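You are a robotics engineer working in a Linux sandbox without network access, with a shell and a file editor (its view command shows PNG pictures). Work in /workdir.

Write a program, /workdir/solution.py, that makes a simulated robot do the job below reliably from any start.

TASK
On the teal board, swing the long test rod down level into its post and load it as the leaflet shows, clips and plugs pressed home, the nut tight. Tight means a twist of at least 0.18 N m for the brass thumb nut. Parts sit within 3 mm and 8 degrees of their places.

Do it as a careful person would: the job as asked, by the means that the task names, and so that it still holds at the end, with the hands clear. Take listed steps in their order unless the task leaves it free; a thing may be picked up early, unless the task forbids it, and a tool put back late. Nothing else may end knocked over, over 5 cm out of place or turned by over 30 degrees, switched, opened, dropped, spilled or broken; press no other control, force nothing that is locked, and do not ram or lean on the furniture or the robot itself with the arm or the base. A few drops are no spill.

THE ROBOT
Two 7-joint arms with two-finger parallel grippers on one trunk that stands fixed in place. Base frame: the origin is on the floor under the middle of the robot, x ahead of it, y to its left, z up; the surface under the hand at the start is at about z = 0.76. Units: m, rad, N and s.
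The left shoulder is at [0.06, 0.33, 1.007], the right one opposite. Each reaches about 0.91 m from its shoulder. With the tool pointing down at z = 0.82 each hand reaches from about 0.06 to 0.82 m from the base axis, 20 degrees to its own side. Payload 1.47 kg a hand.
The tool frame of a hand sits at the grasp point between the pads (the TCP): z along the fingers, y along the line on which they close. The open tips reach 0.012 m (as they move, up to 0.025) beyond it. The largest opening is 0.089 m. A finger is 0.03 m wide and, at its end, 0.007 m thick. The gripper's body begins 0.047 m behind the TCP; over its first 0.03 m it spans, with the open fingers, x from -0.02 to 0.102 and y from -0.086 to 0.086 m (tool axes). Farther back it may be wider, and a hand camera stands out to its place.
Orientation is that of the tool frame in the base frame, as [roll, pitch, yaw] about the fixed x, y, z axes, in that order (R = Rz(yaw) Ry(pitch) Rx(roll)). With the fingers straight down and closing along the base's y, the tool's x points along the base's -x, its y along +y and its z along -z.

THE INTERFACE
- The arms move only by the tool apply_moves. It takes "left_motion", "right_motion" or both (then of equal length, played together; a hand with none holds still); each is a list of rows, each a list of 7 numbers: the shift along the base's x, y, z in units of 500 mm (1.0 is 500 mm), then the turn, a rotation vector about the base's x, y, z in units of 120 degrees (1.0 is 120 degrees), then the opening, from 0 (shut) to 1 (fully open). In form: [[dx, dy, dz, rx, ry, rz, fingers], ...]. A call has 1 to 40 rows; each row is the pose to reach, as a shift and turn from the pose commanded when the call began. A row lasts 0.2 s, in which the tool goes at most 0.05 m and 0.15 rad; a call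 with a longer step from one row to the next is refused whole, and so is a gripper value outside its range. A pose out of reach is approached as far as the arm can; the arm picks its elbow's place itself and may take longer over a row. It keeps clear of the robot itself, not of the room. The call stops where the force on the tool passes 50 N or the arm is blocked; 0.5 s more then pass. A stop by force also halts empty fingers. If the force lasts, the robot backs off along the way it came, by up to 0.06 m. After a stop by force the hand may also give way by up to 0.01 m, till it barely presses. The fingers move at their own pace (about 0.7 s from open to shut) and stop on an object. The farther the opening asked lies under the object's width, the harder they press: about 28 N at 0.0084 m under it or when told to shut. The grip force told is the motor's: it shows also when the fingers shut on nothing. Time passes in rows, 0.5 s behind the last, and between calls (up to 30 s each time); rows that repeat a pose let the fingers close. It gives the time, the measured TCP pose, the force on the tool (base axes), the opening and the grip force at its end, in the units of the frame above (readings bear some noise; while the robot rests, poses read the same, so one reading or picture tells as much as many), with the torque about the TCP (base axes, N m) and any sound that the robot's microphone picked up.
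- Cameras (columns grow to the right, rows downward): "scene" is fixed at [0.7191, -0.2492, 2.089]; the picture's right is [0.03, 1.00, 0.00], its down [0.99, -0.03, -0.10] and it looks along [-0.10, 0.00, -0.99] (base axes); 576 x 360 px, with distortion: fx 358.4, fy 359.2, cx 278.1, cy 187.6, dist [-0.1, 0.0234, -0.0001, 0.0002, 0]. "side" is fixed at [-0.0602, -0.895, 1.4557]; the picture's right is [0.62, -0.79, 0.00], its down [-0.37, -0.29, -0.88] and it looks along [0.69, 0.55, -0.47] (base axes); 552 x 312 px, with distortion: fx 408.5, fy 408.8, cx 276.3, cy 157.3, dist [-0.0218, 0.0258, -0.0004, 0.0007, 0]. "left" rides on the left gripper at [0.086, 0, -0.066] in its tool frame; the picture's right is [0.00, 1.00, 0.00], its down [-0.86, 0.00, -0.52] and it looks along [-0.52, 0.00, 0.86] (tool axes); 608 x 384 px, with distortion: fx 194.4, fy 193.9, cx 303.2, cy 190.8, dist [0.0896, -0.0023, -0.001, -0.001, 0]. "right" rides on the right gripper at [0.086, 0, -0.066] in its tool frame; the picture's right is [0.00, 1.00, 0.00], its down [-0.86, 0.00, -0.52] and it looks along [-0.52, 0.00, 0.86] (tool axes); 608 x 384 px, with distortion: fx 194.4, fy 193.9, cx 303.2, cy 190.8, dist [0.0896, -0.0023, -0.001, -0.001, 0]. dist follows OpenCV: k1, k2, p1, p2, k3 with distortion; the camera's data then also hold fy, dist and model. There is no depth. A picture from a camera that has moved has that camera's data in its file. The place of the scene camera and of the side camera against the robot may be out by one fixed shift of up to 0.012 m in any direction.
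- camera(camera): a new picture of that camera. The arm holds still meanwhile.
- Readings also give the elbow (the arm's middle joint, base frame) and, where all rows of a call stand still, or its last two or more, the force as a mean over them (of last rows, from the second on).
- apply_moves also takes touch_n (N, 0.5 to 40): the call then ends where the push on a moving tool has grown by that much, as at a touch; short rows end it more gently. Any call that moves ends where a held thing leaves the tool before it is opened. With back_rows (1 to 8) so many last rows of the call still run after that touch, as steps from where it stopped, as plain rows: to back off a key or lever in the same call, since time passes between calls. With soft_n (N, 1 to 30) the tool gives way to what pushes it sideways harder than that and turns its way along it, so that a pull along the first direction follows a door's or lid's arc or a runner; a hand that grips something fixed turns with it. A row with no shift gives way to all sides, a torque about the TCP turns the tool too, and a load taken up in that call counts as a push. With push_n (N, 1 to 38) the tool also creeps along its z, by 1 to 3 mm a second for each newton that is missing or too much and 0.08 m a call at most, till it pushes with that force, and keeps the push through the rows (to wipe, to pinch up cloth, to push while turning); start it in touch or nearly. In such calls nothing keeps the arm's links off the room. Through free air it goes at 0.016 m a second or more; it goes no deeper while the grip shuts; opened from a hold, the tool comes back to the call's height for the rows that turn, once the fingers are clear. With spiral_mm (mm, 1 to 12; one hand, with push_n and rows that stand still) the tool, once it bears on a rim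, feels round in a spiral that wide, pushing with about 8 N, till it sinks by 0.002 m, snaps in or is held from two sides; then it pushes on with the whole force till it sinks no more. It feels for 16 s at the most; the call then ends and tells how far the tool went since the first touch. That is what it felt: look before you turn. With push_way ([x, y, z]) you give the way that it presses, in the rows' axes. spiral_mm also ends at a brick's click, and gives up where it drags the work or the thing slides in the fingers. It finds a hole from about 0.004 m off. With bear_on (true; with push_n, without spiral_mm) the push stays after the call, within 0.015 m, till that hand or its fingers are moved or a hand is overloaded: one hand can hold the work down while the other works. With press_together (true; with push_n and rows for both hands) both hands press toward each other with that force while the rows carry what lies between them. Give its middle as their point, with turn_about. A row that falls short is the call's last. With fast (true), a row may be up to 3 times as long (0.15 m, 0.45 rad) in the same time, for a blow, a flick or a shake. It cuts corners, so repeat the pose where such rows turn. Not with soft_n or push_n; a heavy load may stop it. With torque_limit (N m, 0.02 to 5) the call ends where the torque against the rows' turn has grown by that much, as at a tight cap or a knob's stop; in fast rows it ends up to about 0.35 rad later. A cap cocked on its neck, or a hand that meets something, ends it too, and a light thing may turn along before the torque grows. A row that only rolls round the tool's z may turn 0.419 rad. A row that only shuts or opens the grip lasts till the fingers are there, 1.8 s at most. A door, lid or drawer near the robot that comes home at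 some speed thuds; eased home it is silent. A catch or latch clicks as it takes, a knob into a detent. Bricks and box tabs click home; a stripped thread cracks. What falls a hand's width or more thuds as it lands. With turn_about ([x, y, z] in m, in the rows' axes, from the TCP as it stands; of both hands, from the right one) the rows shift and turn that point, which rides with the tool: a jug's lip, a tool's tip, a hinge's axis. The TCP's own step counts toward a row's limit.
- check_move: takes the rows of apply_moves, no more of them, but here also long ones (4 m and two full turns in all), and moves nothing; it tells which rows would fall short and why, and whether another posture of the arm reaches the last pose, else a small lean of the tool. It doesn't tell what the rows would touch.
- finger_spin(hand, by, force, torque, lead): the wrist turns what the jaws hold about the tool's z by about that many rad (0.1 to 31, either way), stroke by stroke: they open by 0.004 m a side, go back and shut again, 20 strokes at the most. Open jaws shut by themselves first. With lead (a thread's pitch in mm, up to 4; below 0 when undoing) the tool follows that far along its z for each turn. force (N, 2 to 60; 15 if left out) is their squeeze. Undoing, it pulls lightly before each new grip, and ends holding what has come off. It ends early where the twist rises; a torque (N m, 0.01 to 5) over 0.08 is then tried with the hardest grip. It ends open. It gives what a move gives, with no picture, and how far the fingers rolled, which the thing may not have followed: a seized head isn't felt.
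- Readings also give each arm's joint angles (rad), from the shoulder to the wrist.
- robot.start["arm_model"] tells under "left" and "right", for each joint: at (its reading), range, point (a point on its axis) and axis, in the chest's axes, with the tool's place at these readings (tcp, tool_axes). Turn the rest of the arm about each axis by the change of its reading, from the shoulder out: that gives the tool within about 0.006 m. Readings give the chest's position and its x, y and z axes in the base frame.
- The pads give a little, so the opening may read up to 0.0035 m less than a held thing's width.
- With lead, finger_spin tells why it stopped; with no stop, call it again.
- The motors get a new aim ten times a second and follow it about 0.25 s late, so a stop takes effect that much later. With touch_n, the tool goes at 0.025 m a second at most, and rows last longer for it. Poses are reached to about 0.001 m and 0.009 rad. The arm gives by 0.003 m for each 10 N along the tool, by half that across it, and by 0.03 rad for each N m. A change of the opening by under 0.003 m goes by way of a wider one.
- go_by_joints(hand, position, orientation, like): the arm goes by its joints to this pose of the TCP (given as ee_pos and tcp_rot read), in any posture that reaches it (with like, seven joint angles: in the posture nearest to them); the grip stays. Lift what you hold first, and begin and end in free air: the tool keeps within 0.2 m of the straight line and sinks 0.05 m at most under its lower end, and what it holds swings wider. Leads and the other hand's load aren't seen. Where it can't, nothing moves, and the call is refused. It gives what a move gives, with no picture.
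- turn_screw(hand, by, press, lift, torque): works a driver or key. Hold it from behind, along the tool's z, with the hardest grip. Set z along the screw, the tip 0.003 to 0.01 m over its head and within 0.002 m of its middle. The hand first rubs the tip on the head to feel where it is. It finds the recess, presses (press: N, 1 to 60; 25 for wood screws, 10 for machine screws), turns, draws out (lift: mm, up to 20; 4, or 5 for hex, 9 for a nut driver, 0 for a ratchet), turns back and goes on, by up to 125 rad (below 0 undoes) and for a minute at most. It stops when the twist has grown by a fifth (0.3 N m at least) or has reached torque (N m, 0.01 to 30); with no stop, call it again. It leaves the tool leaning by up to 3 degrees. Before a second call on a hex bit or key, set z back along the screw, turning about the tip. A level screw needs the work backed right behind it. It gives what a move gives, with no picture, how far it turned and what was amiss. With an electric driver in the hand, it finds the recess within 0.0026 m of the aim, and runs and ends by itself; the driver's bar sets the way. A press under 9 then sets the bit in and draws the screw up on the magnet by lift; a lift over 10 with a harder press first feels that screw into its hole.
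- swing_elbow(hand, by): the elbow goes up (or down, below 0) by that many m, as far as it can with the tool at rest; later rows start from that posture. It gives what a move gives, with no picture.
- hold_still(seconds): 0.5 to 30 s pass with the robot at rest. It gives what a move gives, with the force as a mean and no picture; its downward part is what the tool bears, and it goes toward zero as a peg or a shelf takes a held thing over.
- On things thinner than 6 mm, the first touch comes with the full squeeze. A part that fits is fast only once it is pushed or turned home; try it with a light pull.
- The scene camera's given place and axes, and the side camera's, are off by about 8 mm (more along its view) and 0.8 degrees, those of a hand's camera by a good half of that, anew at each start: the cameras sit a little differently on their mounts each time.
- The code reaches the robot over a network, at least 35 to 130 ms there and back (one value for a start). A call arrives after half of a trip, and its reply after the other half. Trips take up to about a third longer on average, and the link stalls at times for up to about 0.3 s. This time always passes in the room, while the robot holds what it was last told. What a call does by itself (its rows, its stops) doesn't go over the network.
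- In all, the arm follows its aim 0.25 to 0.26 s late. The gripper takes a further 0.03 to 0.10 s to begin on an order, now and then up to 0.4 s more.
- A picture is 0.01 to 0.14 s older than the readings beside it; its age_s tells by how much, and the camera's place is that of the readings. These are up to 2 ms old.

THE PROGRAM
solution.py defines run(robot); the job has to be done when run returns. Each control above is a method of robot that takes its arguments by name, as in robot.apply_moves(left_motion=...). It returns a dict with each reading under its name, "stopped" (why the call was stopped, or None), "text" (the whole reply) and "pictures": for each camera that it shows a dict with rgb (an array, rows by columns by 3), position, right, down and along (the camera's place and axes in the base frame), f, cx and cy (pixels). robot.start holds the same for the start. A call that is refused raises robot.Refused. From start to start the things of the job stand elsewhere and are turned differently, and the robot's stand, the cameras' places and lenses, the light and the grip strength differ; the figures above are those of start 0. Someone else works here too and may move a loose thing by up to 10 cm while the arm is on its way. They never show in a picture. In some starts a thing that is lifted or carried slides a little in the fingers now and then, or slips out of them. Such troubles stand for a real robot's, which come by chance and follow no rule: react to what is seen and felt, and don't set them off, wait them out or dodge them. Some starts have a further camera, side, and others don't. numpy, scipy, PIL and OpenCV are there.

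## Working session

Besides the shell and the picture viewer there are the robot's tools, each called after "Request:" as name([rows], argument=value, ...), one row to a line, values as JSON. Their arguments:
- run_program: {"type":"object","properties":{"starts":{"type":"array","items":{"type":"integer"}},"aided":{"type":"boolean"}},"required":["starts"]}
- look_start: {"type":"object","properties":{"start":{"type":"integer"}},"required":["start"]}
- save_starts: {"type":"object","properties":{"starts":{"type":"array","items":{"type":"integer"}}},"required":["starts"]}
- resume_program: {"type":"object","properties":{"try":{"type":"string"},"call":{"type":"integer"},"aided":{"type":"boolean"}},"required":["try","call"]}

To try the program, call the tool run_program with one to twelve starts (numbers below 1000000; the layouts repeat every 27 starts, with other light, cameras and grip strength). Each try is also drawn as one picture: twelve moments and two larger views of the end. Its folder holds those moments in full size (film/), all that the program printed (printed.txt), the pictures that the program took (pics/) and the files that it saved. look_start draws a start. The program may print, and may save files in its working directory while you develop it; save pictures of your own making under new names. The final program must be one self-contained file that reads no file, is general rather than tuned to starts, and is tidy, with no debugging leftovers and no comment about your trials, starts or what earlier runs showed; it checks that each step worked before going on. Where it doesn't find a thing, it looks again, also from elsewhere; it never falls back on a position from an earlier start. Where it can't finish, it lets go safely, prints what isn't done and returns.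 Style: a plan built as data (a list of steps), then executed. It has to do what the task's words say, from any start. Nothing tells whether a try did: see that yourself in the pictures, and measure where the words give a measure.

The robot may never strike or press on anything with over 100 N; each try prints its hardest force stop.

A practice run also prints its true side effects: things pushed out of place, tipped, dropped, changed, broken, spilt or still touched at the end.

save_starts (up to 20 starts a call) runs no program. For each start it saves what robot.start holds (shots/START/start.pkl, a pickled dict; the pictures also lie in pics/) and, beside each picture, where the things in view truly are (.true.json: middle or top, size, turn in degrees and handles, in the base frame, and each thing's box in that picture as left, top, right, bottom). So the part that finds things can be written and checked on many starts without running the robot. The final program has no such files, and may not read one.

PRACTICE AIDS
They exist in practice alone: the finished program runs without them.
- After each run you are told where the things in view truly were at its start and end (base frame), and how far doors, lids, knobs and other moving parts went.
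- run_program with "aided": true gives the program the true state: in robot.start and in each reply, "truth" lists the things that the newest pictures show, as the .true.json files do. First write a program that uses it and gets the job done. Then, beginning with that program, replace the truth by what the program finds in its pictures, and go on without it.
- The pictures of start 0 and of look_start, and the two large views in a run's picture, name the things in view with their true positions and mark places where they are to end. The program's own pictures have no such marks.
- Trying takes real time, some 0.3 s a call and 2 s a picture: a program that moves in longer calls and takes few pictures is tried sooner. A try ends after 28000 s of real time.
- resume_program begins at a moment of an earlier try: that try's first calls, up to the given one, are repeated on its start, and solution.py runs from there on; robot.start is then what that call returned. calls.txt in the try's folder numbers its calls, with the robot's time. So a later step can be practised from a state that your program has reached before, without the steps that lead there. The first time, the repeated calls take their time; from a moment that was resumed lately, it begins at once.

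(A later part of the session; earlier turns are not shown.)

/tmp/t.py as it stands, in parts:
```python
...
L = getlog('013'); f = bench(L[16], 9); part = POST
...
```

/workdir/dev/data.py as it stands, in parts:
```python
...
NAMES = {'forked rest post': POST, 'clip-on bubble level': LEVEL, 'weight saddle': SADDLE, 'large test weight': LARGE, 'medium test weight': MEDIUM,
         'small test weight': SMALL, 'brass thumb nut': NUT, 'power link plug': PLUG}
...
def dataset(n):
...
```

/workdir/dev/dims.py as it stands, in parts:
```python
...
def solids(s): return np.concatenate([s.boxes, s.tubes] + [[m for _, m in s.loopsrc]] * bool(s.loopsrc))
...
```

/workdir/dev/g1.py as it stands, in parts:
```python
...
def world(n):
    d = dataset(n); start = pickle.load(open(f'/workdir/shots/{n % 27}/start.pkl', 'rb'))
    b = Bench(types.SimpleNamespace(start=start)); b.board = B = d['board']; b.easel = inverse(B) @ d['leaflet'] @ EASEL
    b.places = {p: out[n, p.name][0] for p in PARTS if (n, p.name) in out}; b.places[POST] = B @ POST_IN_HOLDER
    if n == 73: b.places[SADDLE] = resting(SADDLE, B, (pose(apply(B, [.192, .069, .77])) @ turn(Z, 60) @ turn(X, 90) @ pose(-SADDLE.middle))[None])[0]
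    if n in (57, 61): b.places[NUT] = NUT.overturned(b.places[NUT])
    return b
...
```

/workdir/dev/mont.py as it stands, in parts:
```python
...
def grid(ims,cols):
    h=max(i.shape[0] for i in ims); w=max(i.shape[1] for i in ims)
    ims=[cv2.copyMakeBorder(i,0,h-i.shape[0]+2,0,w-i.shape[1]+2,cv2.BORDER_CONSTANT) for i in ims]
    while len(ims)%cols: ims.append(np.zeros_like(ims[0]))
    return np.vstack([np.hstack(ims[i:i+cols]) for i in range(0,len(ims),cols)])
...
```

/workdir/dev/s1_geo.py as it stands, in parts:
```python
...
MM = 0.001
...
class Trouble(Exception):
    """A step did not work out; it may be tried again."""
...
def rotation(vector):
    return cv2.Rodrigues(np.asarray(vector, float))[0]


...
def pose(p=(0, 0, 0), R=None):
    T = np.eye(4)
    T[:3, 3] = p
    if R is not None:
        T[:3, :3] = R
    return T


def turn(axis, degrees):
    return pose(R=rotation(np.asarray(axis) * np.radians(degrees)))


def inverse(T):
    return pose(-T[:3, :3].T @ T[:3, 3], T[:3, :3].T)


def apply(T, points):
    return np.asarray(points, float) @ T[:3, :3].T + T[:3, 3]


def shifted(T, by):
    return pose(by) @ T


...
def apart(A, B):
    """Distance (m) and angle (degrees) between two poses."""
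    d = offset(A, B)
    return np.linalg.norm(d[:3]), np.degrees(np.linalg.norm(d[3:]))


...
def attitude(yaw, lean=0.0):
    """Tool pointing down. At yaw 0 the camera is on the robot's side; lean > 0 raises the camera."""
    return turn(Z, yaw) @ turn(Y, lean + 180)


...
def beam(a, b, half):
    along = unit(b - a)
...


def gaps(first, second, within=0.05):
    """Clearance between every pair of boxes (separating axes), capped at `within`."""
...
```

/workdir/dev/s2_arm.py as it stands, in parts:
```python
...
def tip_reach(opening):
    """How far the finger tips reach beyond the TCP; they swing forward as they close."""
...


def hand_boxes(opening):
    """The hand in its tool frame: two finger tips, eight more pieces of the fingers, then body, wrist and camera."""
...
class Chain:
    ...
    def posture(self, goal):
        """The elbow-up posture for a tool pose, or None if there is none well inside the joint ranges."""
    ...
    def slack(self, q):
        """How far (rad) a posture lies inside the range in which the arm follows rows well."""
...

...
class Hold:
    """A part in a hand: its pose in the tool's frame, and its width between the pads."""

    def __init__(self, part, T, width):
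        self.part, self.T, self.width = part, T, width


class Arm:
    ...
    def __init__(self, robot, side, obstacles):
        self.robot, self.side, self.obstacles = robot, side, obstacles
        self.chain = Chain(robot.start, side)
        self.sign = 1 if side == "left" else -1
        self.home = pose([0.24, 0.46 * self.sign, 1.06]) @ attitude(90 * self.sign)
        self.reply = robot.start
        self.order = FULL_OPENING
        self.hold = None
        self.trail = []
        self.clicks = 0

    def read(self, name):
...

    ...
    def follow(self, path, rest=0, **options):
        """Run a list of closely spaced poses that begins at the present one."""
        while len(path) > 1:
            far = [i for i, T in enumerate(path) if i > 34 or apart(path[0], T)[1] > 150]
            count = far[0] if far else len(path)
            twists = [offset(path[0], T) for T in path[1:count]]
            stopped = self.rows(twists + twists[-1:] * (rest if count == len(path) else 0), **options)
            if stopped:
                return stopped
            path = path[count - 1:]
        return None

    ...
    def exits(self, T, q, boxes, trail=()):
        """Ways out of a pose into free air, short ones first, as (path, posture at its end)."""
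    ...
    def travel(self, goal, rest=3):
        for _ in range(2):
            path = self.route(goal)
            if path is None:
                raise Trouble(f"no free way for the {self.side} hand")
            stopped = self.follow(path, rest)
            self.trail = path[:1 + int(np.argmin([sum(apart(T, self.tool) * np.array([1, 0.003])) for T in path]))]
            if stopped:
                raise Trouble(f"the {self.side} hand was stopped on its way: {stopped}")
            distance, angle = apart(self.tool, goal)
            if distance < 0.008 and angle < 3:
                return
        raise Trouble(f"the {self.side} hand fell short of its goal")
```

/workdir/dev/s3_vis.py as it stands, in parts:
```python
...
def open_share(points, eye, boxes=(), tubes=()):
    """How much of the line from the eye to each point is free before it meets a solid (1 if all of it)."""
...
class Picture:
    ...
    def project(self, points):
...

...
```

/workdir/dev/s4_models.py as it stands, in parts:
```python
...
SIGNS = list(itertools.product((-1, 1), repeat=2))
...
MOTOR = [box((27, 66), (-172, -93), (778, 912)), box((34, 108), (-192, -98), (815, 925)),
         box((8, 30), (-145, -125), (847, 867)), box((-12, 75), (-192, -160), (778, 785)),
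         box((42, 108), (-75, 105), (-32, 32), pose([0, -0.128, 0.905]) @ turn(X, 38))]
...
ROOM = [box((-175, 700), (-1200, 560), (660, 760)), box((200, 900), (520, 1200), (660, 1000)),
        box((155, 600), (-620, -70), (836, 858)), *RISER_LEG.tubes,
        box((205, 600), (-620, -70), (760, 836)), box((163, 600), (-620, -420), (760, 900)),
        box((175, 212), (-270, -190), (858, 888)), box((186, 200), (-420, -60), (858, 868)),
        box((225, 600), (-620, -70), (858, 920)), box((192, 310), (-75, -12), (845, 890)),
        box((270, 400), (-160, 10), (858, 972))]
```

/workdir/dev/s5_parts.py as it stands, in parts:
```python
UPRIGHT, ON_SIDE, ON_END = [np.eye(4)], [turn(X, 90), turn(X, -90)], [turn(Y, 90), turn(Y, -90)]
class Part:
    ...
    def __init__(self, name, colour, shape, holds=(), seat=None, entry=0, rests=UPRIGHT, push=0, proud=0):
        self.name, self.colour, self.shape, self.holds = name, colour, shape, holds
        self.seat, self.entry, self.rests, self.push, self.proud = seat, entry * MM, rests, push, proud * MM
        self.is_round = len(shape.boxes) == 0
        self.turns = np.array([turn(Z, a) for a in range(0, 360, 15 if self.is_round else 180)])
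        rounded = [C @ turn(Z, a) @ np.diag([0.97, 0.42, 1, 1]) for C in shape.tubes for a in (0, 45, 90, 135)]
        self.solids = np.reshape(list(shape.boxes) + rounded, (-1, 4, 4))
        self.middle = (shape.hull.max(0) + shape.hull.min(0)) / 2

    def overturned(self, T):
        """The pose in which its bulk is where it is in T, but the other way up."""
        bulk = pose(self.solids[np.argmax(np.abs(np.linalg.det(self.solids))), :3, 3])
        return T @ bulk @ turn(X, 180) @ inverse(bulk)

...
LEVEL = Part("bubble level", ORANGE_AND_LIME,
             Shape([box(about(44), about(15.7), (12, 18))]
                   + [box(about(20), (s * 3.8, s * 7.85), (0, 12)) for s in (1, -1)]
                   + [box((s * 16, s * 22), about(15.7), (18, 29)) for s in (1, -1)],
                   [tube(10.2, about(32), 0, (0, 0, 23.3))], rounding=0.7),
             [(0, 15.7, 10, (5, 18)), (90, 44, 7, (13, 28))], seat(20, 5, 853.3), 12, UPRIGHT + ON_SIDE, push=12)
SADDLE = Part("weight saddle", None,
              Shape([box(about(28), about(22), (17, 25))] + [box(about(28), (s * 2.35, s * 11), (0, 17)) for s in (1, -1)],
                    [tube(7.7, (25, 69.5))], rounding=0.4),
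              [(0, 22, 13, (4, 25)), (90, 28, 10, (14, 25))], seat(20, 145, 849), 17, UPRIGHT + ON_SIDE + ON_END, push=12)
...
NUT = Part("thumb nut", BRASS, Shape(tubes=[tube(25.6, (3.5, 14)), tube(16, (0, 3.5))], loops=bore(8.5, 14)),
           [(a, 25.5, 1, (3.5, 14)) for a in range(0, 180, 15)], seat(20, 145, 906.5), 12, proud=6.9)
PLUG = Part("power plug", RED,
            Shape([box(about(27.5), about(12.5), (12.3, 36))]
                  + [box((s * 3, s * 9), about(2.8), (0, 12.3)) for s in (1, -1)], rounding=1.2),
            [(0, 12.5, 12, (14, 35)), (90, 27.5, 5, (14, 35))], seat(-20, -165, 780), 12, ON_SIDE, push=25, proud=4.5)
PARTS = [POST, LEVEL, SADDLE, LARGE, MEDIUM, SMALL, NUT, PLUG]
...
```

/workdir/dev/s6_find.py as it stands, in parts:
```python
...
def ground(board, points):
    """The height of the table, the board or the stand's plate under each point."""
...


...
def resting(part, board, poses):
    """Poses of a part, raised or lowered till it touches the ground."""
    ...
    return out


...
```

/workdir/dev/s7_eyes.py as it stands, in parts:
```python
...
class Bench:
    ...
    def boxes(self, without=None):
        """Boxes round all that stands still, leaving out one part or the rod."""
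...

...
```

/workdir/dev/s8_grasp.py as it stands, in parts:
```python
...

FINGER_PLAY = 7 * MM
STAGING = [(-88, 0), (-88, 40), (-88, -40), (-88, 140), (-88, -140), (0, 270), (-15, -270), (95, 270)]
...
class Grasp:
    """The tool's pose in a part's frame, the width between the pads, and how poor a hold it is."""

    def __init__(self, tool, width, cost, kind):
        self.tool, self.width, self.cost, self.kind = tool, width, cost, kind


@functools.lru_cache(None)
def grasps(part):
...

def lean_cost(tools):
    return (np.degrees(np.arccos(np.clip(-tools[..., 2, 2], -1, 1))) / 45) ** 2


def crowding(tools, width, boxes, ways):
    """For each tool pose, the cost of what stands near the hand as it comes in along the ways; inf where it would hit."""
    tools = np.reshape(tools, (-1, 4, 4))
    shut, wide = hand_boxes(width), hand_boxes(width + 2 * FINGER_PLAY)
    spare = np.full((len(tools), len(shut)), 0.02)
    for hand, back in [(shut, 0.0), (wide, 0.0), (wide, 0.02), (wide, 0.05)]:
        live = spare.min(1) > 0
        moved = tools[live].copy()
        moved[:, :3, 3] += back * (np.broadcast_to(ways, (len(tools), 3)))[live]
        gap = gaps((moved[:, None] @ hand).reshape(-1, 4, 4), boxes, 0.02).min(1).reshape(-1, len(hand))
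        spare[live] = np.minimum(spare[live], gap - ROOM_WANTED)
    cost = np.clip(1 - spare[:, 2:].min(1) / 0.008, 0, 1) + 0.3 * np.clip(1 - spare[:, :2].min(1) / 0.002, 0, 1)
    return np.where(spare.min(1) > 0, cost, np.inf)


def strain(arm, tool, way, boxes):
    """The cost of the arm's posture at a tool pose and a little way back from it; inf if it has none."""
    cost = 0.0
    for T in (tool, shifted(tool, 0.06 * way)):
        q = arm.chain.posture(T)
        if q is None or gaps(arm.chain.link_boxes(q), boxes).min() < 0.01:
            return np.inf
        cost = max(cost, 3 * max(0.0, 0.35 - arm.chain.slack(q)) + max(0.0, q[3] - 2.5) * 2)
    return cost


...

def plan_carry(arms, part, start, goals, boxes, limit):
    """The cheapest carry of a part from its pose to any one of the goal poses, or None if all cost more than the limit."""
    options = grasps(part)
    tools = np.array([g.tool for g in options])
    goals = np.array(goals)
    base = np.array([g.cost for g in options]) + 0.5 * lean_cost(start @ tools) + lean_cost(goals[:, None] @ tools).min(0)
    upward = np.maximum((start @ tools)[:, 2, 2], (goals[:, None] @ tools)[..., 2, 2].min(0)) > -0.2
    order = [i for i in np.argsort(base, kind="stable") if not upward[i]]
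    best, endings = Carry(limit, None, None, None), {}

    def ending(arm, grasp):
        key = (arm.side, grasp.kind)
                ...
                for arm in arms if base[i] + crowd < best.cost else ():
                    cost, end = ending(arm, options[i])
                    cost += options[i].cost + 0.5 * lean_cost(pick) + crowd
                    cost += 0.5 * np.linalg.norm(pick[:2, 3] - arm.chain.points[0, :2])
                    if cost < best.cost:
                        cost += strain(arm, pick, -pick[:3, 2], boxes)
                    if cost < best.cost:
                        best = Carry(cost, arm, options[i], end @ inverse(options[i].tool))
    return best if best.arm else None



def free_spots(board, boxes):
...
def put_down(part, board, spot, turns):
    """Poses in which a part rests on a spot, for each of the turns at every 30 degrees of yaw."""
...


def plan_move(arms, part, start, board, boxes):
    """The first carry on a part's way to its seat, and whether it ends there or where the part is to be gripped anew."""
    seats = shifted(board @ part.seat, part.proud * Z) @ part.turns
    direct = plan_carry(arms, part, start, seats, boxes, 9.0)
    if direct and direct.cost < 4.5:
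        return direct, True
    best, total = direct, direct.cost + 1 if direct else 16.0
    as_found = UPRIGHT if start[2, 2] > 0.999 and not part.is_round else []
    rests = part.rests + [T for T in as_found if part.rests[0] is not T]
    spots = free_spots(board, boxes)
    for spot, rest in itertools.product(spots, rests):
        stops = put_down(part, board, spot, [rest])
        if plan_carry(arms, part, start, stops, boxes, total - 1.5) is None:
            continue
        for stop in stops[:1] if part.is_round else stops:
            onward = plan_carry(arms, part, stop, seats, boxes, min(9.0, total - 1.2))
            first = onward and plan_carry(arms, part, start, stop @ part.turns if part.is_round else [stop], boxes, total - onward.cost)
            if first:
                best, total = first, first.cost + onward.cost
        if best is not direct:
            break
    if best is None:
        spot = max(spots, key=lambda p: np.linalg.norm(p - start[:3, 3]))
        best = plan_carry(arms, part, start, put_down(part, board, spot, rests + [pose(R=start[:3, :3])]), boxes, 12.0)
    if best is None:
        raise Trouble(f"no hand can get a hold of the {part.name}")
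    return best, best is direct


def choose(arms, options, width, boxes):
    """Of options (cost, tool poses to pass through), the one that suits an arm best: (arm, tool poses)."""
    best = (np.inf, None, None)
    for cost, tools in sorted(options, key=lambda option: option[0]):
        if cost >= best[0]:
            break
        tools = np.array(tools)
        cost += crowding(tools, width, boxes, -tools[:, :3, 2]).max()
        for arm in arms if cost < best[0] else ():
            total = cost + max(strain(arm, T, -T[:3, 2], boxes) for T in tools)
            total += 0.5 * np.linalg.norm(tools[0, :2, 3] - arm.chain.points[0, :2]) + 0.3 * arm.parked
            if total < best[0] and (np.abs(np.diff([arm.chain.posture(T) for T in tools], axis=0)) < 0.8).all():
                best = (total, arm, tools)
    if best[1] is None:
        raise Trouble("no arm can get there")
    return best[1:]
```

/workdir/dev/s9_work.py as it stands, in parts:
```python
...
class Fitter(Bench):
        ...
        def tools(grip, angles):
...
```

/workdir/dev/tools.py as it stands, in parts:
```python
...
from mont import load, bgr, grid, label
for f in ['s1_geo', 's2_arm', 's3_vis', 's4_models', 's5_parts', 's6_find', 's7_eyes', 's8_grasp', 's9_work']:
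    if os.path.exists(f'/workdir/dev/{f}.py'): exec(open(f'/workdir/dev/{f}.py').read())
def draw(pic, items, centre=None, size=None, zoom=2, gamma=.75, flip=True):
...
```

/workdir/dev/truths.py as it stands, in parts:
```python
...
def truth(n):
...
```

View /workdir/view/a.png

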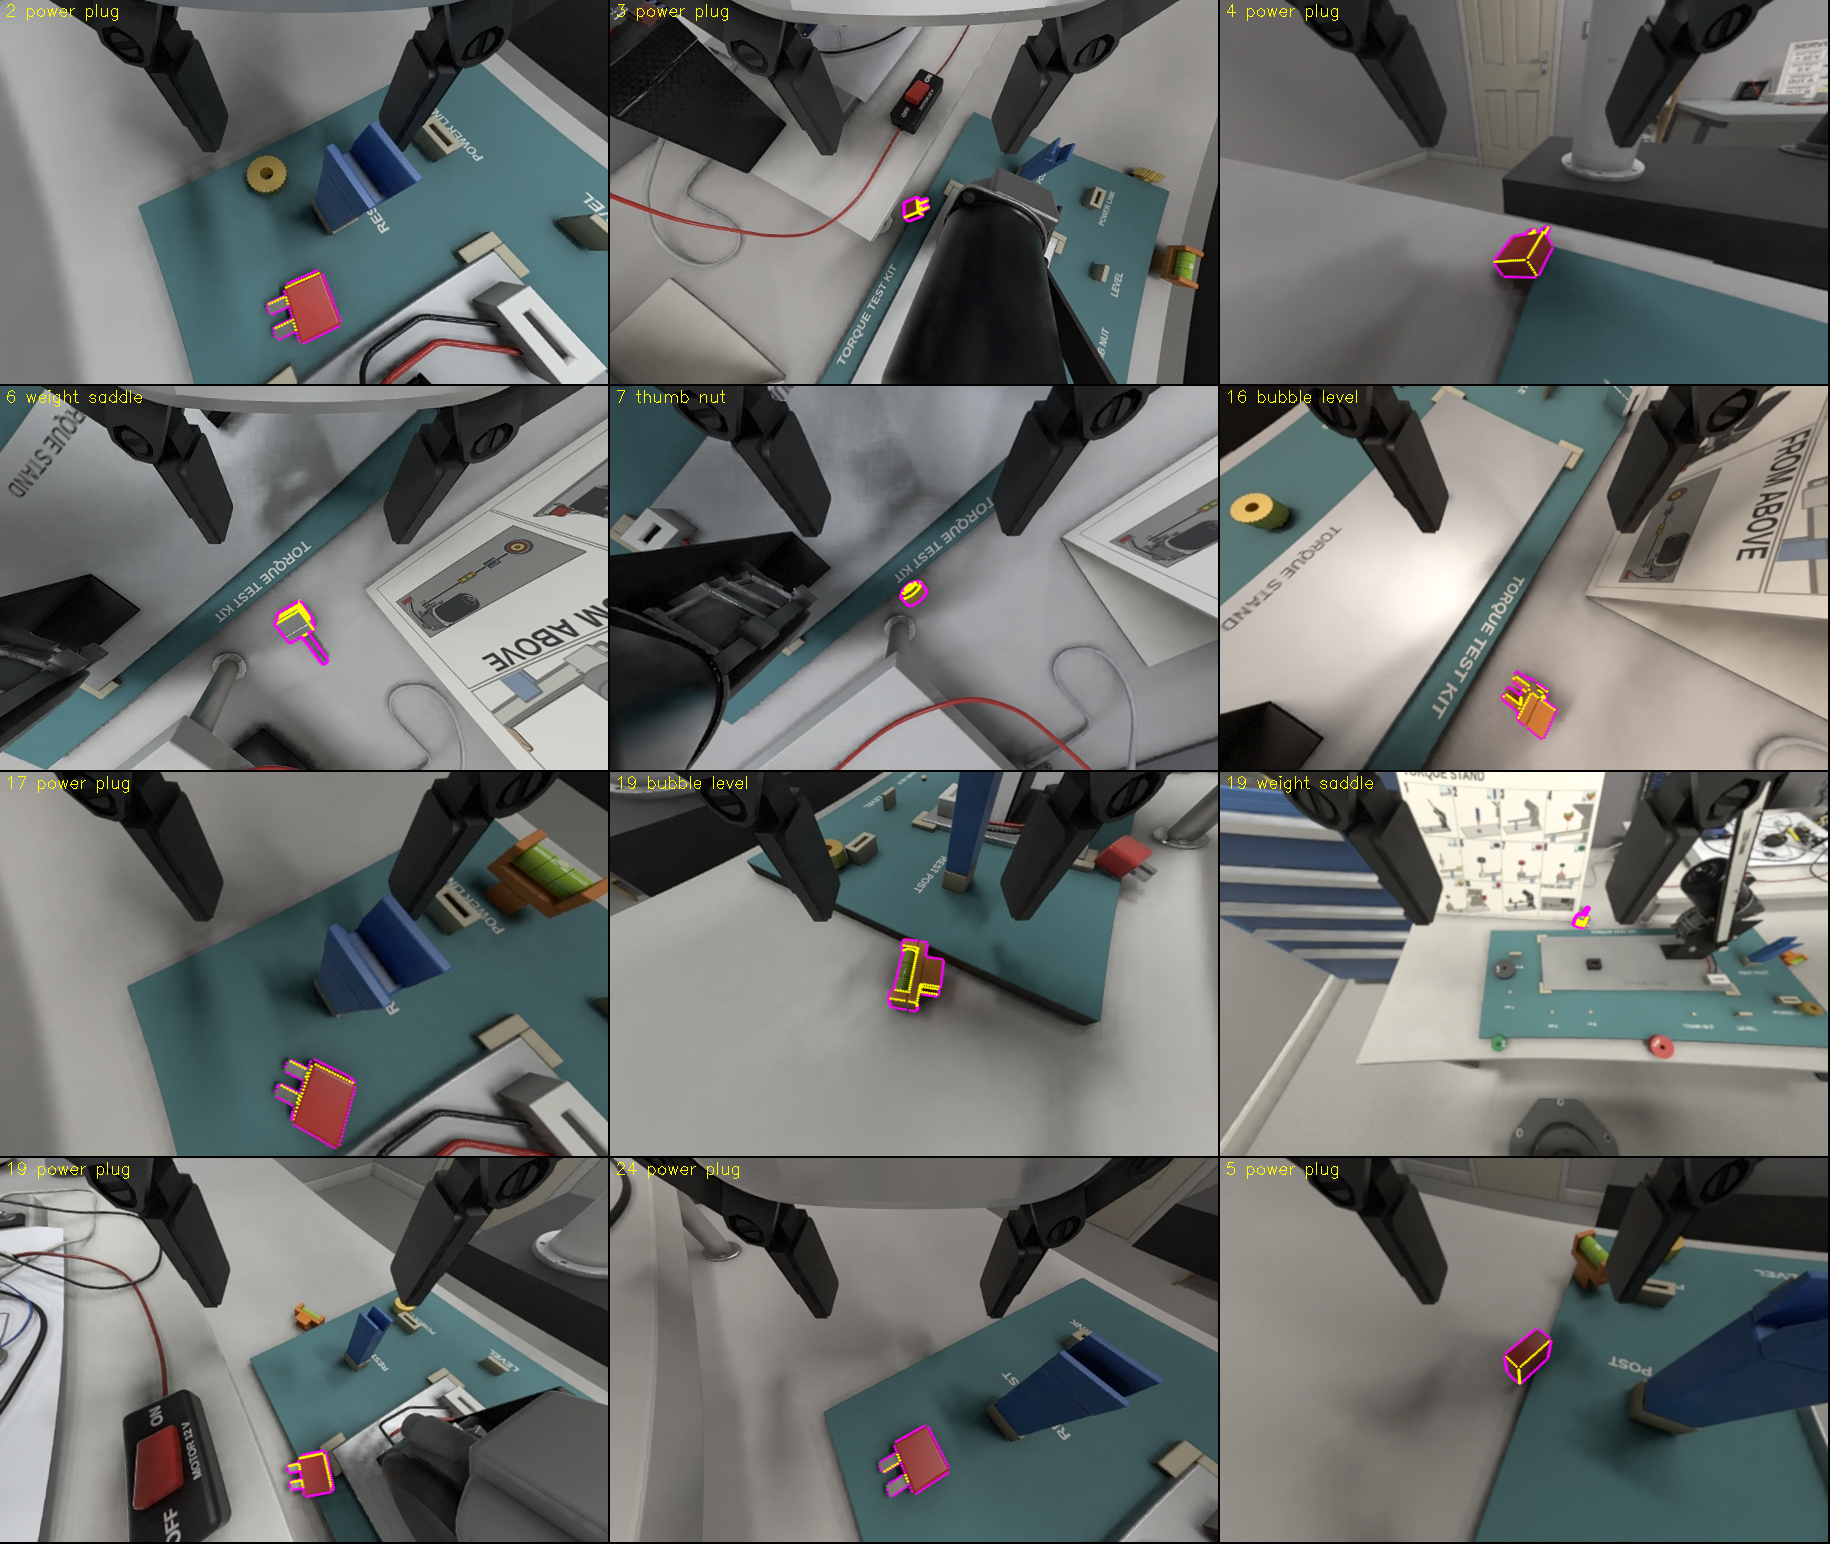

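```bash
cd /workdir; cat > dev/g4.py <<'EOF'
exec(open('/workdir/dev/data.py').read())
def wire(p, boxes, zoom, centre, size):
    im = draw(p, [], centre, size, zoom=zoom, gamma=.55); c = p.project(np.array(centre)); H, W = im.shape[:2]
    for k, B in enumerate(boxes):
        col = [(255, 0, 255), (0, 255, 255), (0, 255, 0), (255, 128, 0), (0, 0, 255)][k % 5]
        for i in range(3):
            for s, t in SIGNS:
                P = B[:3, 3] + s * B[:3, i - 1] + t * B[:3, i - 2] + np.linspace(-1, 1, 60)[:, None] * B[:3, i]
                ok = apply(inverse(p.camera), P)[:, 2] > .03
                for q in (-(p.project(P) - c) * zoom + [W / 2, H / 2])[ok]: cv2.circle(im, (int(q[0]), int(q[1])), 1, col, -1)
    return im
if __name__ == '__main__':
    ims = []
    for n, name, k in [(57, 'power plug', 0), (57, 'power plug', 1), (73, 'power plug', 0), (73, 'power plug', 1), (61, 'thumb nut', 0), (61, 'thumb nut', 1)]:
        d = dataset(n); B = d['board']; p = [p for p in d['pics'] if p.name == name][k]
        ims.append(wire(p, B @ np.array(MOTOR[:2] + MOTOR[4:] + ROOM[2:3] + ROOM[6:7] + ROOM[9:10]), 2, apply(B, [.12, -.14, .85]), (310, 310)))
    cv2.imwrite('/workdir/view/a.png', grid(ims, 3))
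    for k, v in d['pics'][0].truth.items():
        if k not in NAMES: print(k, (np.array(v['centre']) - B[:3, 3]) * 1000, v.get('size'), v.get('yaw'), v.get('foot_top_z'))
EOF
python3 dev/g4.py
```

```text
long test rod [ 20.1  -49.41 977.  ] None None None
torque stand [ 35.1    0.59 882.  ] [0.39, 0.15, 0.219] -90.0 [0.772, 0.991]
torque test kit board [  0.1    0.59 775.  ] [0.66, 0.28, 0.03] -90.0 [0.76, 0.79]
```

View /workdir/view/a.png

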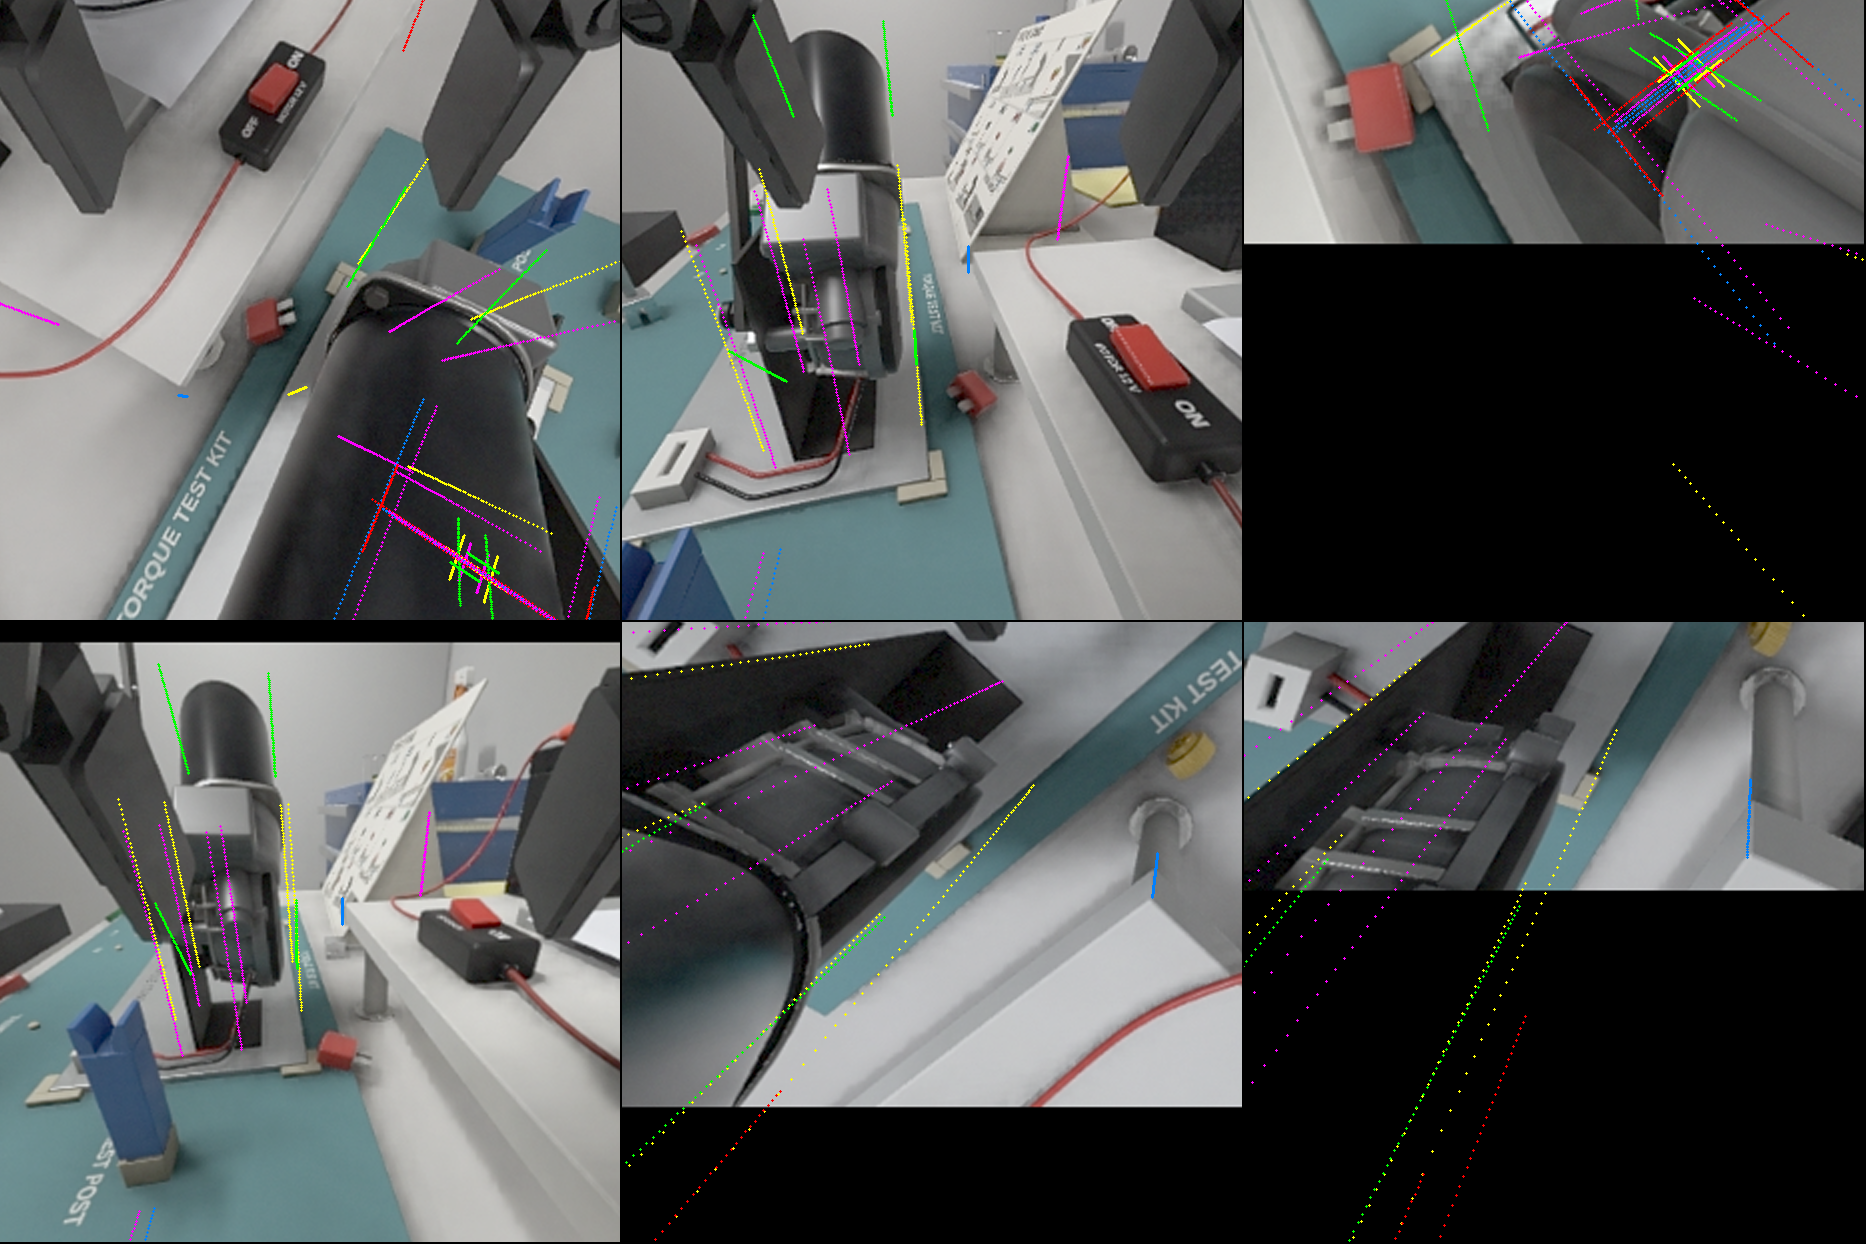

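```bash
cd /workdir; cat > dev/g5.py <<'EOF'
exec(open('/workdir/dev/g1.py').read().split("if __name__")[0])
CASES = [(56, PLUG), (57, PLUG), (58, PLUG), (60, SADDLE), (61, NUT), (70, LEVEL), (71, PLUG), (73, LEVEL), (73, SADDLE), (73, PLUG), (78, PLUG), (59, PLUG)]
def scene(n, part):
    b = world(n); b.rod_angle = 0
    for p in PARTS:
        if p is part: break
        b.places[p] = b.board @ p.seat
    return b
if __name__ == '__main__':
  for n, part in CASES[int(sys.argv[1])::2]:
    b = scene(n, part); T = b.places[part]; boxes = b.boxes(part); P = apply(T, part.shape.hull); rng = np.random.default_rng(0); t0 = time.time()
    c = P.mean(0); out = {}
    for mode in ('pinch', 'touch'):
        res = []
        for k in range(6000):
            yaw, lean, roll = rng.uniform(0, 360), rng.uniform(-80, 80), rng.normal(0, 10 if mode == 'pinch' else 30)
            R = attitude(yaw, lean) @ turn(X, roll); L = apply(inverse(R), P)
            if mode == 'pinch':
                x0 = L[:, 0].mean() + rng.uniform(-.018, .018); inx = abs(L[:, 0] - x0) < .0155
                if inx.sum() < 10: continue
                tip = L[inx, 2].min() + rng.uniform(.006, .028); ins = inx & (L[:, 2] < tip)
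                core = (abs(L[:, 0] - x0) < .013) & (L[:, 2] < tip - .003)
                if core.sum() < .2 * len(L): continue
                w = np.ptp(L[ins, 1]); y0 = (L[ins, 1].max() + L[ins, 1].min()) / 2
                if w > .06 or np.ptp(L[core, 1]) < w - .002: continue
                tool = R @ pose([x0, y0, tip - tip_reach(w)]); hands = [hand_boxes(w), hand_boxes(w + .008)]
            else:
                top = P[P[:, 2] > P[:, 2].max() - .003]; q = top[rng.integers(len(top))] * .6 + top.mean(0) * .4
                corners = np.array([[sx * .0155, sy * .0073, tip_reach(0)] for sx, sy in SIGNS]) @ R[:3, :3].T
                tool = pose(q - corners[np.argmin(corners[:, 2])]) @ R; hands = [hand_boxes(0)]; w = 0
            g = np.min([gaps(tool @ h, boxes, .015).min(1) for h in hands], 0)
            score = min(g[:2].min() + .002, g[2:].min())
            if score > -.004: res.append((score, yaw, lean, roll, w, tool))
        res.sort(key=lambda r: -r[0]); txt = []
        for r in res[:60]:
            for arm in b.arms:
                if strain(arm, r[5], -r[5][:3, 2], boxes) < 9: txt.append('%s %.1f(y%.0f l%.0f r%.0f w%.0f)' % (arm.side[0], r[0] * 1000, *r[1:4], r[4] * 1000)); break
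            if len(txt) > 2: break
        print(n % 27, part.name[-6:], mode, sum(r[0] > .003 for r in res), 'best %.1f' % (res[0][0] * 1000) if res else '', *txt, flush=True)
EOF
(python3 dev/g5.py 0 > /tmp/ga.txt &  python3 dev/g5.py 1 > /tmp/gb.txt; wait); cat /tmp/ga.txt /tmp/gb.txt
```

```text
2 r plug pinch 0 best 1.1 r 1.1(y249 l54 r-2 w37) r 0.5(y224 l55 r5 w42) r -0.0(y81 l-23 r2 w35)
2 r plug touch 470 best 13.8 r 13.8(y254 l65 r20 w0) r 13.8(y200 l59 r37 w0) r 13.8(y271 l57 r-6 w0)
3 r plug pinch 0 
3 r plug touch 0 Traceback (most recent call last):
  File "/workdir/dev/g5.py", line 11, in <module>
    b = scene(n, part); T = b.places[part]; boxes = b.boxes(part); P = apply(T, part.shape.hull); rng = np.random.default_rng(0); t0 = time.time()
                            ~~~~~~~~^^^^^^
KeyError: <__main__.Part object at 0x7f8ff5b5caf0>
Traceback (most recent call last):
  File "/workdir/dev/g5.py", line 11, in <module>
    b = scene(n, part); T = b.places[part]; boxes = b.boxes(part); P = apply(T, part.shape.hull); rng = np.random.default_rng(0); t0 = time.time()
                            ~~~~~~~~^^^^^^
KeyError: <__main__.Part object at 0x7fe5eb545450>
```

```bash
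cd /workdir; sed -i 's/c = P.mean(0); out = {}/c = P.mean(0)/' dev/g5.py; (python3 dev/g5.py 0 > /tmp/ga.txt &  python3 dev/g5.py 1 > /tmp/gb.txt; wait); cat /tmp/ga.txt /tmp/gb.txt
```

```text
2 r plug pinch 0 best 1.1 r 1.1(y249 l54 r-2 w37) r 0.5(y224 l55 r5 w42) r -0.0(y81 l-23 r2 w35)
2 r plug touch 470 best 13.8 r 13.8(y254 l65 r20 w0) r 13.8(y200 l59 r37 w0) r 13.8(y271 l57 r-6 w0)
4 r plug pinch 106 best 8.6 r 8.3(y246 l-7 r3 w40) l 7.6(y69 l47 r3 w37) r 7.3(y81 l-43 r-0 w36)
4 r plug touch 3746 best 15.0 l 15.0(y280 l-30 r5 w0) l 15.0(y11 l10 r25 w0) r 15.0(y70 l10 r-22 w0)
7 mb nut pinch 0 best -0.1 r -1.4(y117 l46 r-5 w22) r -1.7(y110 l46 r0 w21) l -1.9(y299 l-31 r13 w21)
7 mb nut touch 97 best 15.0 r 15.0(y185 l24 r-43 w0) r 13.0(y341 l-35 r35 w0) r 12.4(y346 l-31 r35 w0)
17 r plug pinch 0 best 2.0 r 2.0(y234 l65 r5 w41) r 0.7(y224 l55 r5 w38) r 0.2(y232 l51 r6 w41)
17 r plug touch 427 best 13.9 r 13.9(y259 l67 r-8 w0) r 13.9(y186 l27 r44 w0) r 13.9(y267 l64 r-2 w0)
19 saddle pinch 4 best 4.5 l 4.3(y29 l-15 r-6 w36) l 4.0(y25 l-10 r-5 w37) l 3.6(y12 l-10 r3 w37)
19 saddle touch 551 best 15.0 r 15.0(y246 l-15 r-41 w0) r 15.0(y148 l45 r-13 w0) l 15.0(y49 l17 r16 w0)
24 r plug pinch 3 best 4.8 r 1.6(y221 l51 r0 w39) r 1.5(y259 l73 r4 w36) r 1.5(y134 l5 r8 w35)
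24 r plug touch 1037 best 13.8 r 13.8(y242 l68 r-14 w0) r 13.8(y204 l56 r-1 w0) r 13.8(y81 l-39 r16 w0)
3 r plug pinch 0 
3 r plug touch 0 
6 saddle pinch 14 best 7.1 l 7.1(y278 l-30 r2 w31) l 6.1(y291 l-35 r0 w35) l 6.1(y112 l31 r0 w35)
6 saddle touch 393 best 15.0 l 15.0(y307 l-40 r13 w0) l 15.0(y130 l45 r-12 w0) r 15.0(y124 l57 r5 w0)
16  level pinch 106 best 15.0 r 15.0(y309 l-38 r4 w31) r 15.0(y295 l-38 r-10 w34) r 15.0(y145 l48 r-1 w29)
16  level touch 130 best 14.0 r 13.1(y236 l-26 r-47 w0) r 11.4(y30 l-0 r56 w0) l 10.5(y123 l64 r-14 w0)
19  level pinch 6 best 6.6 r 6.6(y95 l-3 r3 w26) r 6.2(y104 l-6 r-3 w28) r 6.0(y271 l2 r-4 w25)
19  level touch 2770 best 15.0 r 15.0(y213 l16 r3 w0) r 15.0(y18 l-16 r27 w0) r 15.0(y230 l46 r20 w0)
19 r plug pinch 0 best -3.8 r -3.8(y231 l69 r10 w37)
19 r plug touch 4 best 7.9 r 4.0(y247 l69 r-9 w0) r 3.9(y228 l73 r17 w0) r 3.7(y242 l68 r-14 w0)
5 r plug pinch 730 best 15.0 r 15.0(y124 l-11 r8 w25) r 15.0(y217 l2 r13 w30) r 15.0(y267 l5 r5 w29)
5 r plug touch 3506 best 15.0 r 15.0(y213 l16 r3 w0) r 15.0(y47 l18 r49 w0) r 15.0(y70 l10 r-22 w0)
```

```bash
cd /workdir
cat > /tmp/sub.py <<'EOF'
def sub(f, a, b, n=1):
    s = open(f'/workdir/dev/{f}.py').read(); assert s.count(a) >= 1, (f, a); open(f'/workdir/dev/{f}.py', 'w').write(s.replace(a, b, n))
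def between(f, a, b, new):
    s = open(f'/workdir/dev/{f}.py').read(); i = s.index(a); j = s.index(b, i) if b else len(s); open(f'/workdir/dev/{f}.py', 'w').write(s[:i] + new + s[j:])
EOF
cp /tmp/sub.py dev/sub.py; python3 - <<'EOF'
exec(open('/workdir/dev/sub.py').read())
sub('s5_parts', '''        self.middle = (shape.hull.max(0) + shape.hull.min(0)) / 2
''', '''        self.middle = (shape.hull.max(0) + shape.hull.min(0)) / 2
        self.bulk = self.solids[np.argmax(np.abs(np.linalg.det(self.solids))), :3, 3]
''')
sub('s5_parts', '''        bulk = pose(self.solids[np.argmax(np.abs(np.linalg.det(self.solids))), :3, 3])
        return T @ bulk @ turn(X, 180) @ inverse(bulk)''', '''        return T @ pose(self.bulk) @ turn(X, 180) @ pose(-self.bulk)''')
sub('s2_arm', '''    """A part in a hand: its pose in the tool's frame, and its width between the pads."""

    def __init__(self, part, T, width):
        self.part, self.T, self.width = part, T, width''', '''    """A part in a hand: its pose in the tool's frame, its width between the pads, and whether that pose is only rough."""

    def __init__(self, part, T, width, rough):
        self.part, self.T, self.width, self.rough = part, T, width, rough''')
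sub('s2_arm', '''        self.trail = []
''', '''        self.trail, self.failures = [], []
''')
sub('s2_arm', '''            if path is None:
                raise''', '''            if path is None:
                self.failures.append(goal)
                raise''')
sub('s2_arm', '''            if stopped:
                raise Trouble(f"the {self.side} hand was''', '''            if stopped:
                self.failures.append(goal)
                raise Trouble(f"the {self.side} hand was''')
sub('s2_arm', '''        raise Trouble(f"the {self.side} hand fell short''', '''        self.failures.append(goal)
        raise Trouble(f"the {self.side} hand fell short''')
sub('s8_grasp', 'FINGER_PLAY = 7 * MM', 'FINGER_PLAY = 5 * MM')
sub('s8_grasp', '''    """The tool's pose in a part's frame, the width between the pads, and how poor a hold it is."""

    def __init__(self, tool, width, cost, kind):
        self.tool, self.width, self.cost, self.kind = tool, width, cost, kind''', '''    """The tool's pose in a part's frame, the width between the pads, and how poor a hold it is.

    Grasps of one kind differ only by the part's symmetry. In a rough one the part may turn as the fingers shut.
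    """

    def __init__(self, tool, width, cost, kind, rough=False):
        self.tool, self.width, self.cost, self.kind, self.rough = tool, width, cost, kind, rough''')
sub('s8_grasp', '''def lean_cost(tools):''', '''def rough_grasps(part, T):
    """Pinches with a level closing line, in any direction, across a part as it lies."""
    found, points = [], apply(T, part.shape.hull)
    for kind in itertools.product(range(0, 360, 12), range(-72, 73, 12), (0, -6, 6, -11, 11), (2, 5, 9, 15)):
        R = attitude(*kind[:2])
        (x, y, z), (x0, _, z0) = apply(inverse(R), points).T, apply(inverse(R) @ T, part.bulk)
        x0, tip = x0 + kind[2] * MM, z0 + kind[3] * MM
        swept, held = (np.abs(x - x0) < 0.017) & (z < tip + 0.001), (np.abs(x - x0) < 0.013) & (z < tip - 0.002)
        if held.mean() > 0.25 and np.ptp(y[held]) > np.ptp(y[swept]) - 0.003 and z.min() > tip - 0.06:
            width = np.ptp(y[swept])
            tool = inverse(T) @ R @ pose([x0, y[swept].min() + width / 2, tip - tip_reach(width)])
            found.append(Grasp(tool, round(width / 0.002) * 0.002, 3 * (1 - held.mean()) + abs(kind[2]) / 10 + 40 * width, kind, True))
    return found


def lean_cost(tools):''')
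sub('s8_grasp', '''        cost = max(cost, 3 * max(0.0, 0.35 - arm.chain.slack(q)) + max(0.0, q[3] - 2.5) * 2)
    return cost''', '''        cost = max(cost, 3 * max(0.0, 0.35 - arm.chain.slack(q)) + max(0.0, q[3] - 2.5) * 2)
    return cost + sum(2.5 for T in arm.failures if (np.array(apart(T, tool)) < [0.065, 20]).all())''')
sub('s8_grasp', '''def plan_carry(arms, part, start, goals, boxes, limit):''', '''def plan_carry(arms, part, start, goals, boxes, limit, options=None):''')
sub('s8_grasp', '''    options = grasps(part)
    tools''', '''    options = options or grasps(part)
    tools''')
sub('s8_grasp', '''    return best if best.arm else None


''', '''    return best if best.arm else None

''')
sub('s8_grasp', '''    """The first carry on a part's way to its seat, and whether it ends there or where the part is to be gripped anew."""''',
 '''    """The first carry on a part's way to its seat (None if no hand can get a hold), and whether it ends there."""''')
between('s8_grasp', '''    if best is None:
        spot = max''', 'def choose', '''    spot = max(spots, key=lambda p: np.linalg.norm(p - start[:3, 3]))
    as_found = [pose(R=start[:3, :3])]
    best = best or plan_carry(arms, part, start, put_down(part, board, spot, rests + as_found), boxes, 12.0)
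    best = best or plan_carry(arms, part, start, put_down(part, board, spot, as_found), boxes, 12.0, rough_grasps(part, start))
    return best, best is direct


''')
sub('s8_grasp', '''    as_found = UPRIGHT if start[2, 2] > 0.999 and not part.is_round else []
    rests = part.rests + [T for T in as_found if part.rests[0] is not T]
''', '''    rests = part.rests + UPRIGHT * (start[2, 2] > 0.999 and part.rests[0] is not UPRIGHT[0])
''')
s = open('/workdir/dev/s8_grasp.py').read()
s += '''

def plan_drag(arms, part, start, board, boxes):
    """An arm, and tool poses in which its shut finger tips bear on a part and draw it to where there is more room."""
    bulk, hull = apply(start, part.bulk), apply(start, part.shape.hull)
    top = bulk + 0.1 * Z * (1 - open_share(bulk[None], bulk + 0.1 * Z, start @ part.solids)[0])
    corners = np.array([[a * 0.013, b * 0.005, tip_reach(0)] for a, b in SIGNS])
    touches = []
    for yaw, lean, roll in itertools.product(range(0, 360, 10), range(-80, 81, 10), range(-45, 46, 15)):
        R = attitude(yaw, lean) @ turn(X, roll)
        tips = apply(R, corners)
        touches.append(pose(top - tips[tips[:, 2] < tips[:, 2].min() + MM].mean(0)) @ R)
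    touches = np.array(touches)
    touches = touches[np.isfinite(crowding(touches, 0.0, boxes, -touches[:, :3, 2], 0.0))]

    def room(shift):
        steps = [shift * share for share in np.linspace(0, 1, 8)]
        heights = [ground(board, hull + step).max() for step in steps]
        bumps = min(gaps(shifted(start, step + 0.003 * Z) @ part.solids, boxes).min() for step in steps[1:])
        if np.diff(heights).max() > 0 or bumps < -0.002 or apply(inverse(board), bulk + shift)[0] < -0.15:
            return 0.0
        foot = (bulk + shift) * [1, 1, 0] + Z * ground(board, bulk + shift)
        return sum(gaps([beam(foot + Z * (most + low), foot + Z * (most + 0.08), MM)], boxes, most).min() for low, most in ((0.0, 0.09),))
    shifts = [length * rotation(Z * angle) @ X for length in (0.03, 0.055, 0.08) for angle in np.arange(16) * np.pi / 8]
    for shift in sorted(shifts, key=room, reverse=True)[:12]:
        options = [(0.3 * lean_cost(T), [shifted(T, shift * share) for share in (0, 0.33, 0.67, 1)]) for T in touches]
        with contextlib.suppress(Trouble):
            return choose(arms, options if room(shift) else [], 0.0, boxes, 0.0)
    raise Trouble(f"no hand can get at the {part.name}")
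'''
open('/workdir/dev/s8_grasp.py', 'w').write(s)
between('s8_grasp', '        foot = (bulk + shift)', '    shifts = [length', '''        foot = (bulk + shift) * [1, 1, 0] + Z * ground(board, bulk + shift)
        near = [boxes[(boxes[:, 2, 3] + np.abs(boxes[:, 2, :3]).sum(1)) > foot[2] + height] for height in (0.004, 0.04)]
        return sum(gaps([beam(foot, foot + 0.15 * Z, MM)], group, most).min() for group, most in zip(near, (0.03, 0.09)))
''')
sub('s8_grasp', 'def crowding(tools, width, boxes, ways):', 'def crowding(tools, width, boxes, ways, play=FINGER_PLAY):')
sub('s8_grasp', 'hand_boxes(width + 2 * FINGER_PLAY)', 'hand_boxes(width + 2 * play)')
sub('s8_grasp', 'def choose(arms, options, width, boxes):', 'def choose(arms, options, width, boxes, play=FINGER_PLAY):')
sub('s8_grasp', 'cost += crowding(tools, width, boxes, -tools[:, :3, 2]).max()', 'cost += crowding(tools, width, boxes, -tools[:, :3, 2], play).max()')
EOF
cat > dev/g6.py <<'EOF'
exec(open('/workdir/dev/g5.py').read().split("if __name__")[0])
for n, part in CASES[int(sys.argv[1])::2] if len(sys.argv) < 3 else [CASES[int(a)] for a in sys.argv[2:]]:
    b = scene(n, part); T = b.places[part]; boxes = b.boxes(part); t0 = time.time(); txt = ''
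    for k in range(6):
        c, last = plan_move(b.arms, part, T, b.board, boxes); b.places[part] = T
        if c is None:
            try: arm, tools = plan_drag(b.arms, part, T, b.board, boxes)
            except Trouble: txt += ' NONE'; break
            sh = tools[-1][:3, 3] - tools[0][:3, 3]; txt += f' drag {arm.side[0]} {(sh[:2] * 1000).round()} z{tools[0][:3, 2]}'; T = resting(part, b.board, shifted(T, sh)[None])[0]; tool = tools[0]; w = 0
        else:
            txt += f' {c.arm.side[0]}{c.cost:.1f}{c.grasp.kind}' + 'R' * c.grasp.rough; arm = c.arm; tool = T @ c.grasp.tool; w = c.grasp.width + 2 * FINGER_PLAY; T = c.goal
        g = tool @ pose([0, 0, -.05]); arm.reply = dict(arm.reply, **{arm.side + '_opening': w})
        txt += ' exits%d;' % len(arm.exits(g, arm.chain.posture(g), b.boxes())) if arm.chain.posture(g) is not None else ' NOPOSTURE;'
        if c and last: break
    print(n % 27, part.name[-6:], txt, f'{time.time() - t0:.0f}s', flush=True)
EOF
(python3 dev/g6.py 0 > /tmp/ga.txt 2>&1 &  python3 dev/g6.py 1 > /tmp/gb.txt 2>&1; wait); cat /tmp/ga.txt /tmp/gb.txt
```

```text
Traceback (most recent call last):
  File "/workdir/dev/g6.py", line 1, in <module>
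    exec(open('/workdir/dev/g5.py').read().split("if __name__")[0])
    ~~~~^^^^^^^^^^^^^^^^^^^^^^^^^^^^^^^^^^^^^^^^^^^^^^^^^^^^^^^^^^^
  File "<string>", line 1
    exec(open('/workdir/dev/g1.py').read().split("
                                                 ^
SyntaxError: unterminated string literal (detected at line 1)
Traceback (most recent call last):
  File "/workdir/dev/g6.py", line 1, in <module>
    exec(open('/workdir/dev/g5.py').read().split("if __name__")[0])
    ~~~~^^^^^^^^^^^^^^^^^^^^^^^^^^^^^^^^^^^^^^^^^^^^^^^^^^^^^^^^^^^
  File "<string>", line 1
    exec(open('/workdir/dev/g1.py').read().split("
                                                 ^
SyntaxError: unterminated string literal (detected at line 1)
```

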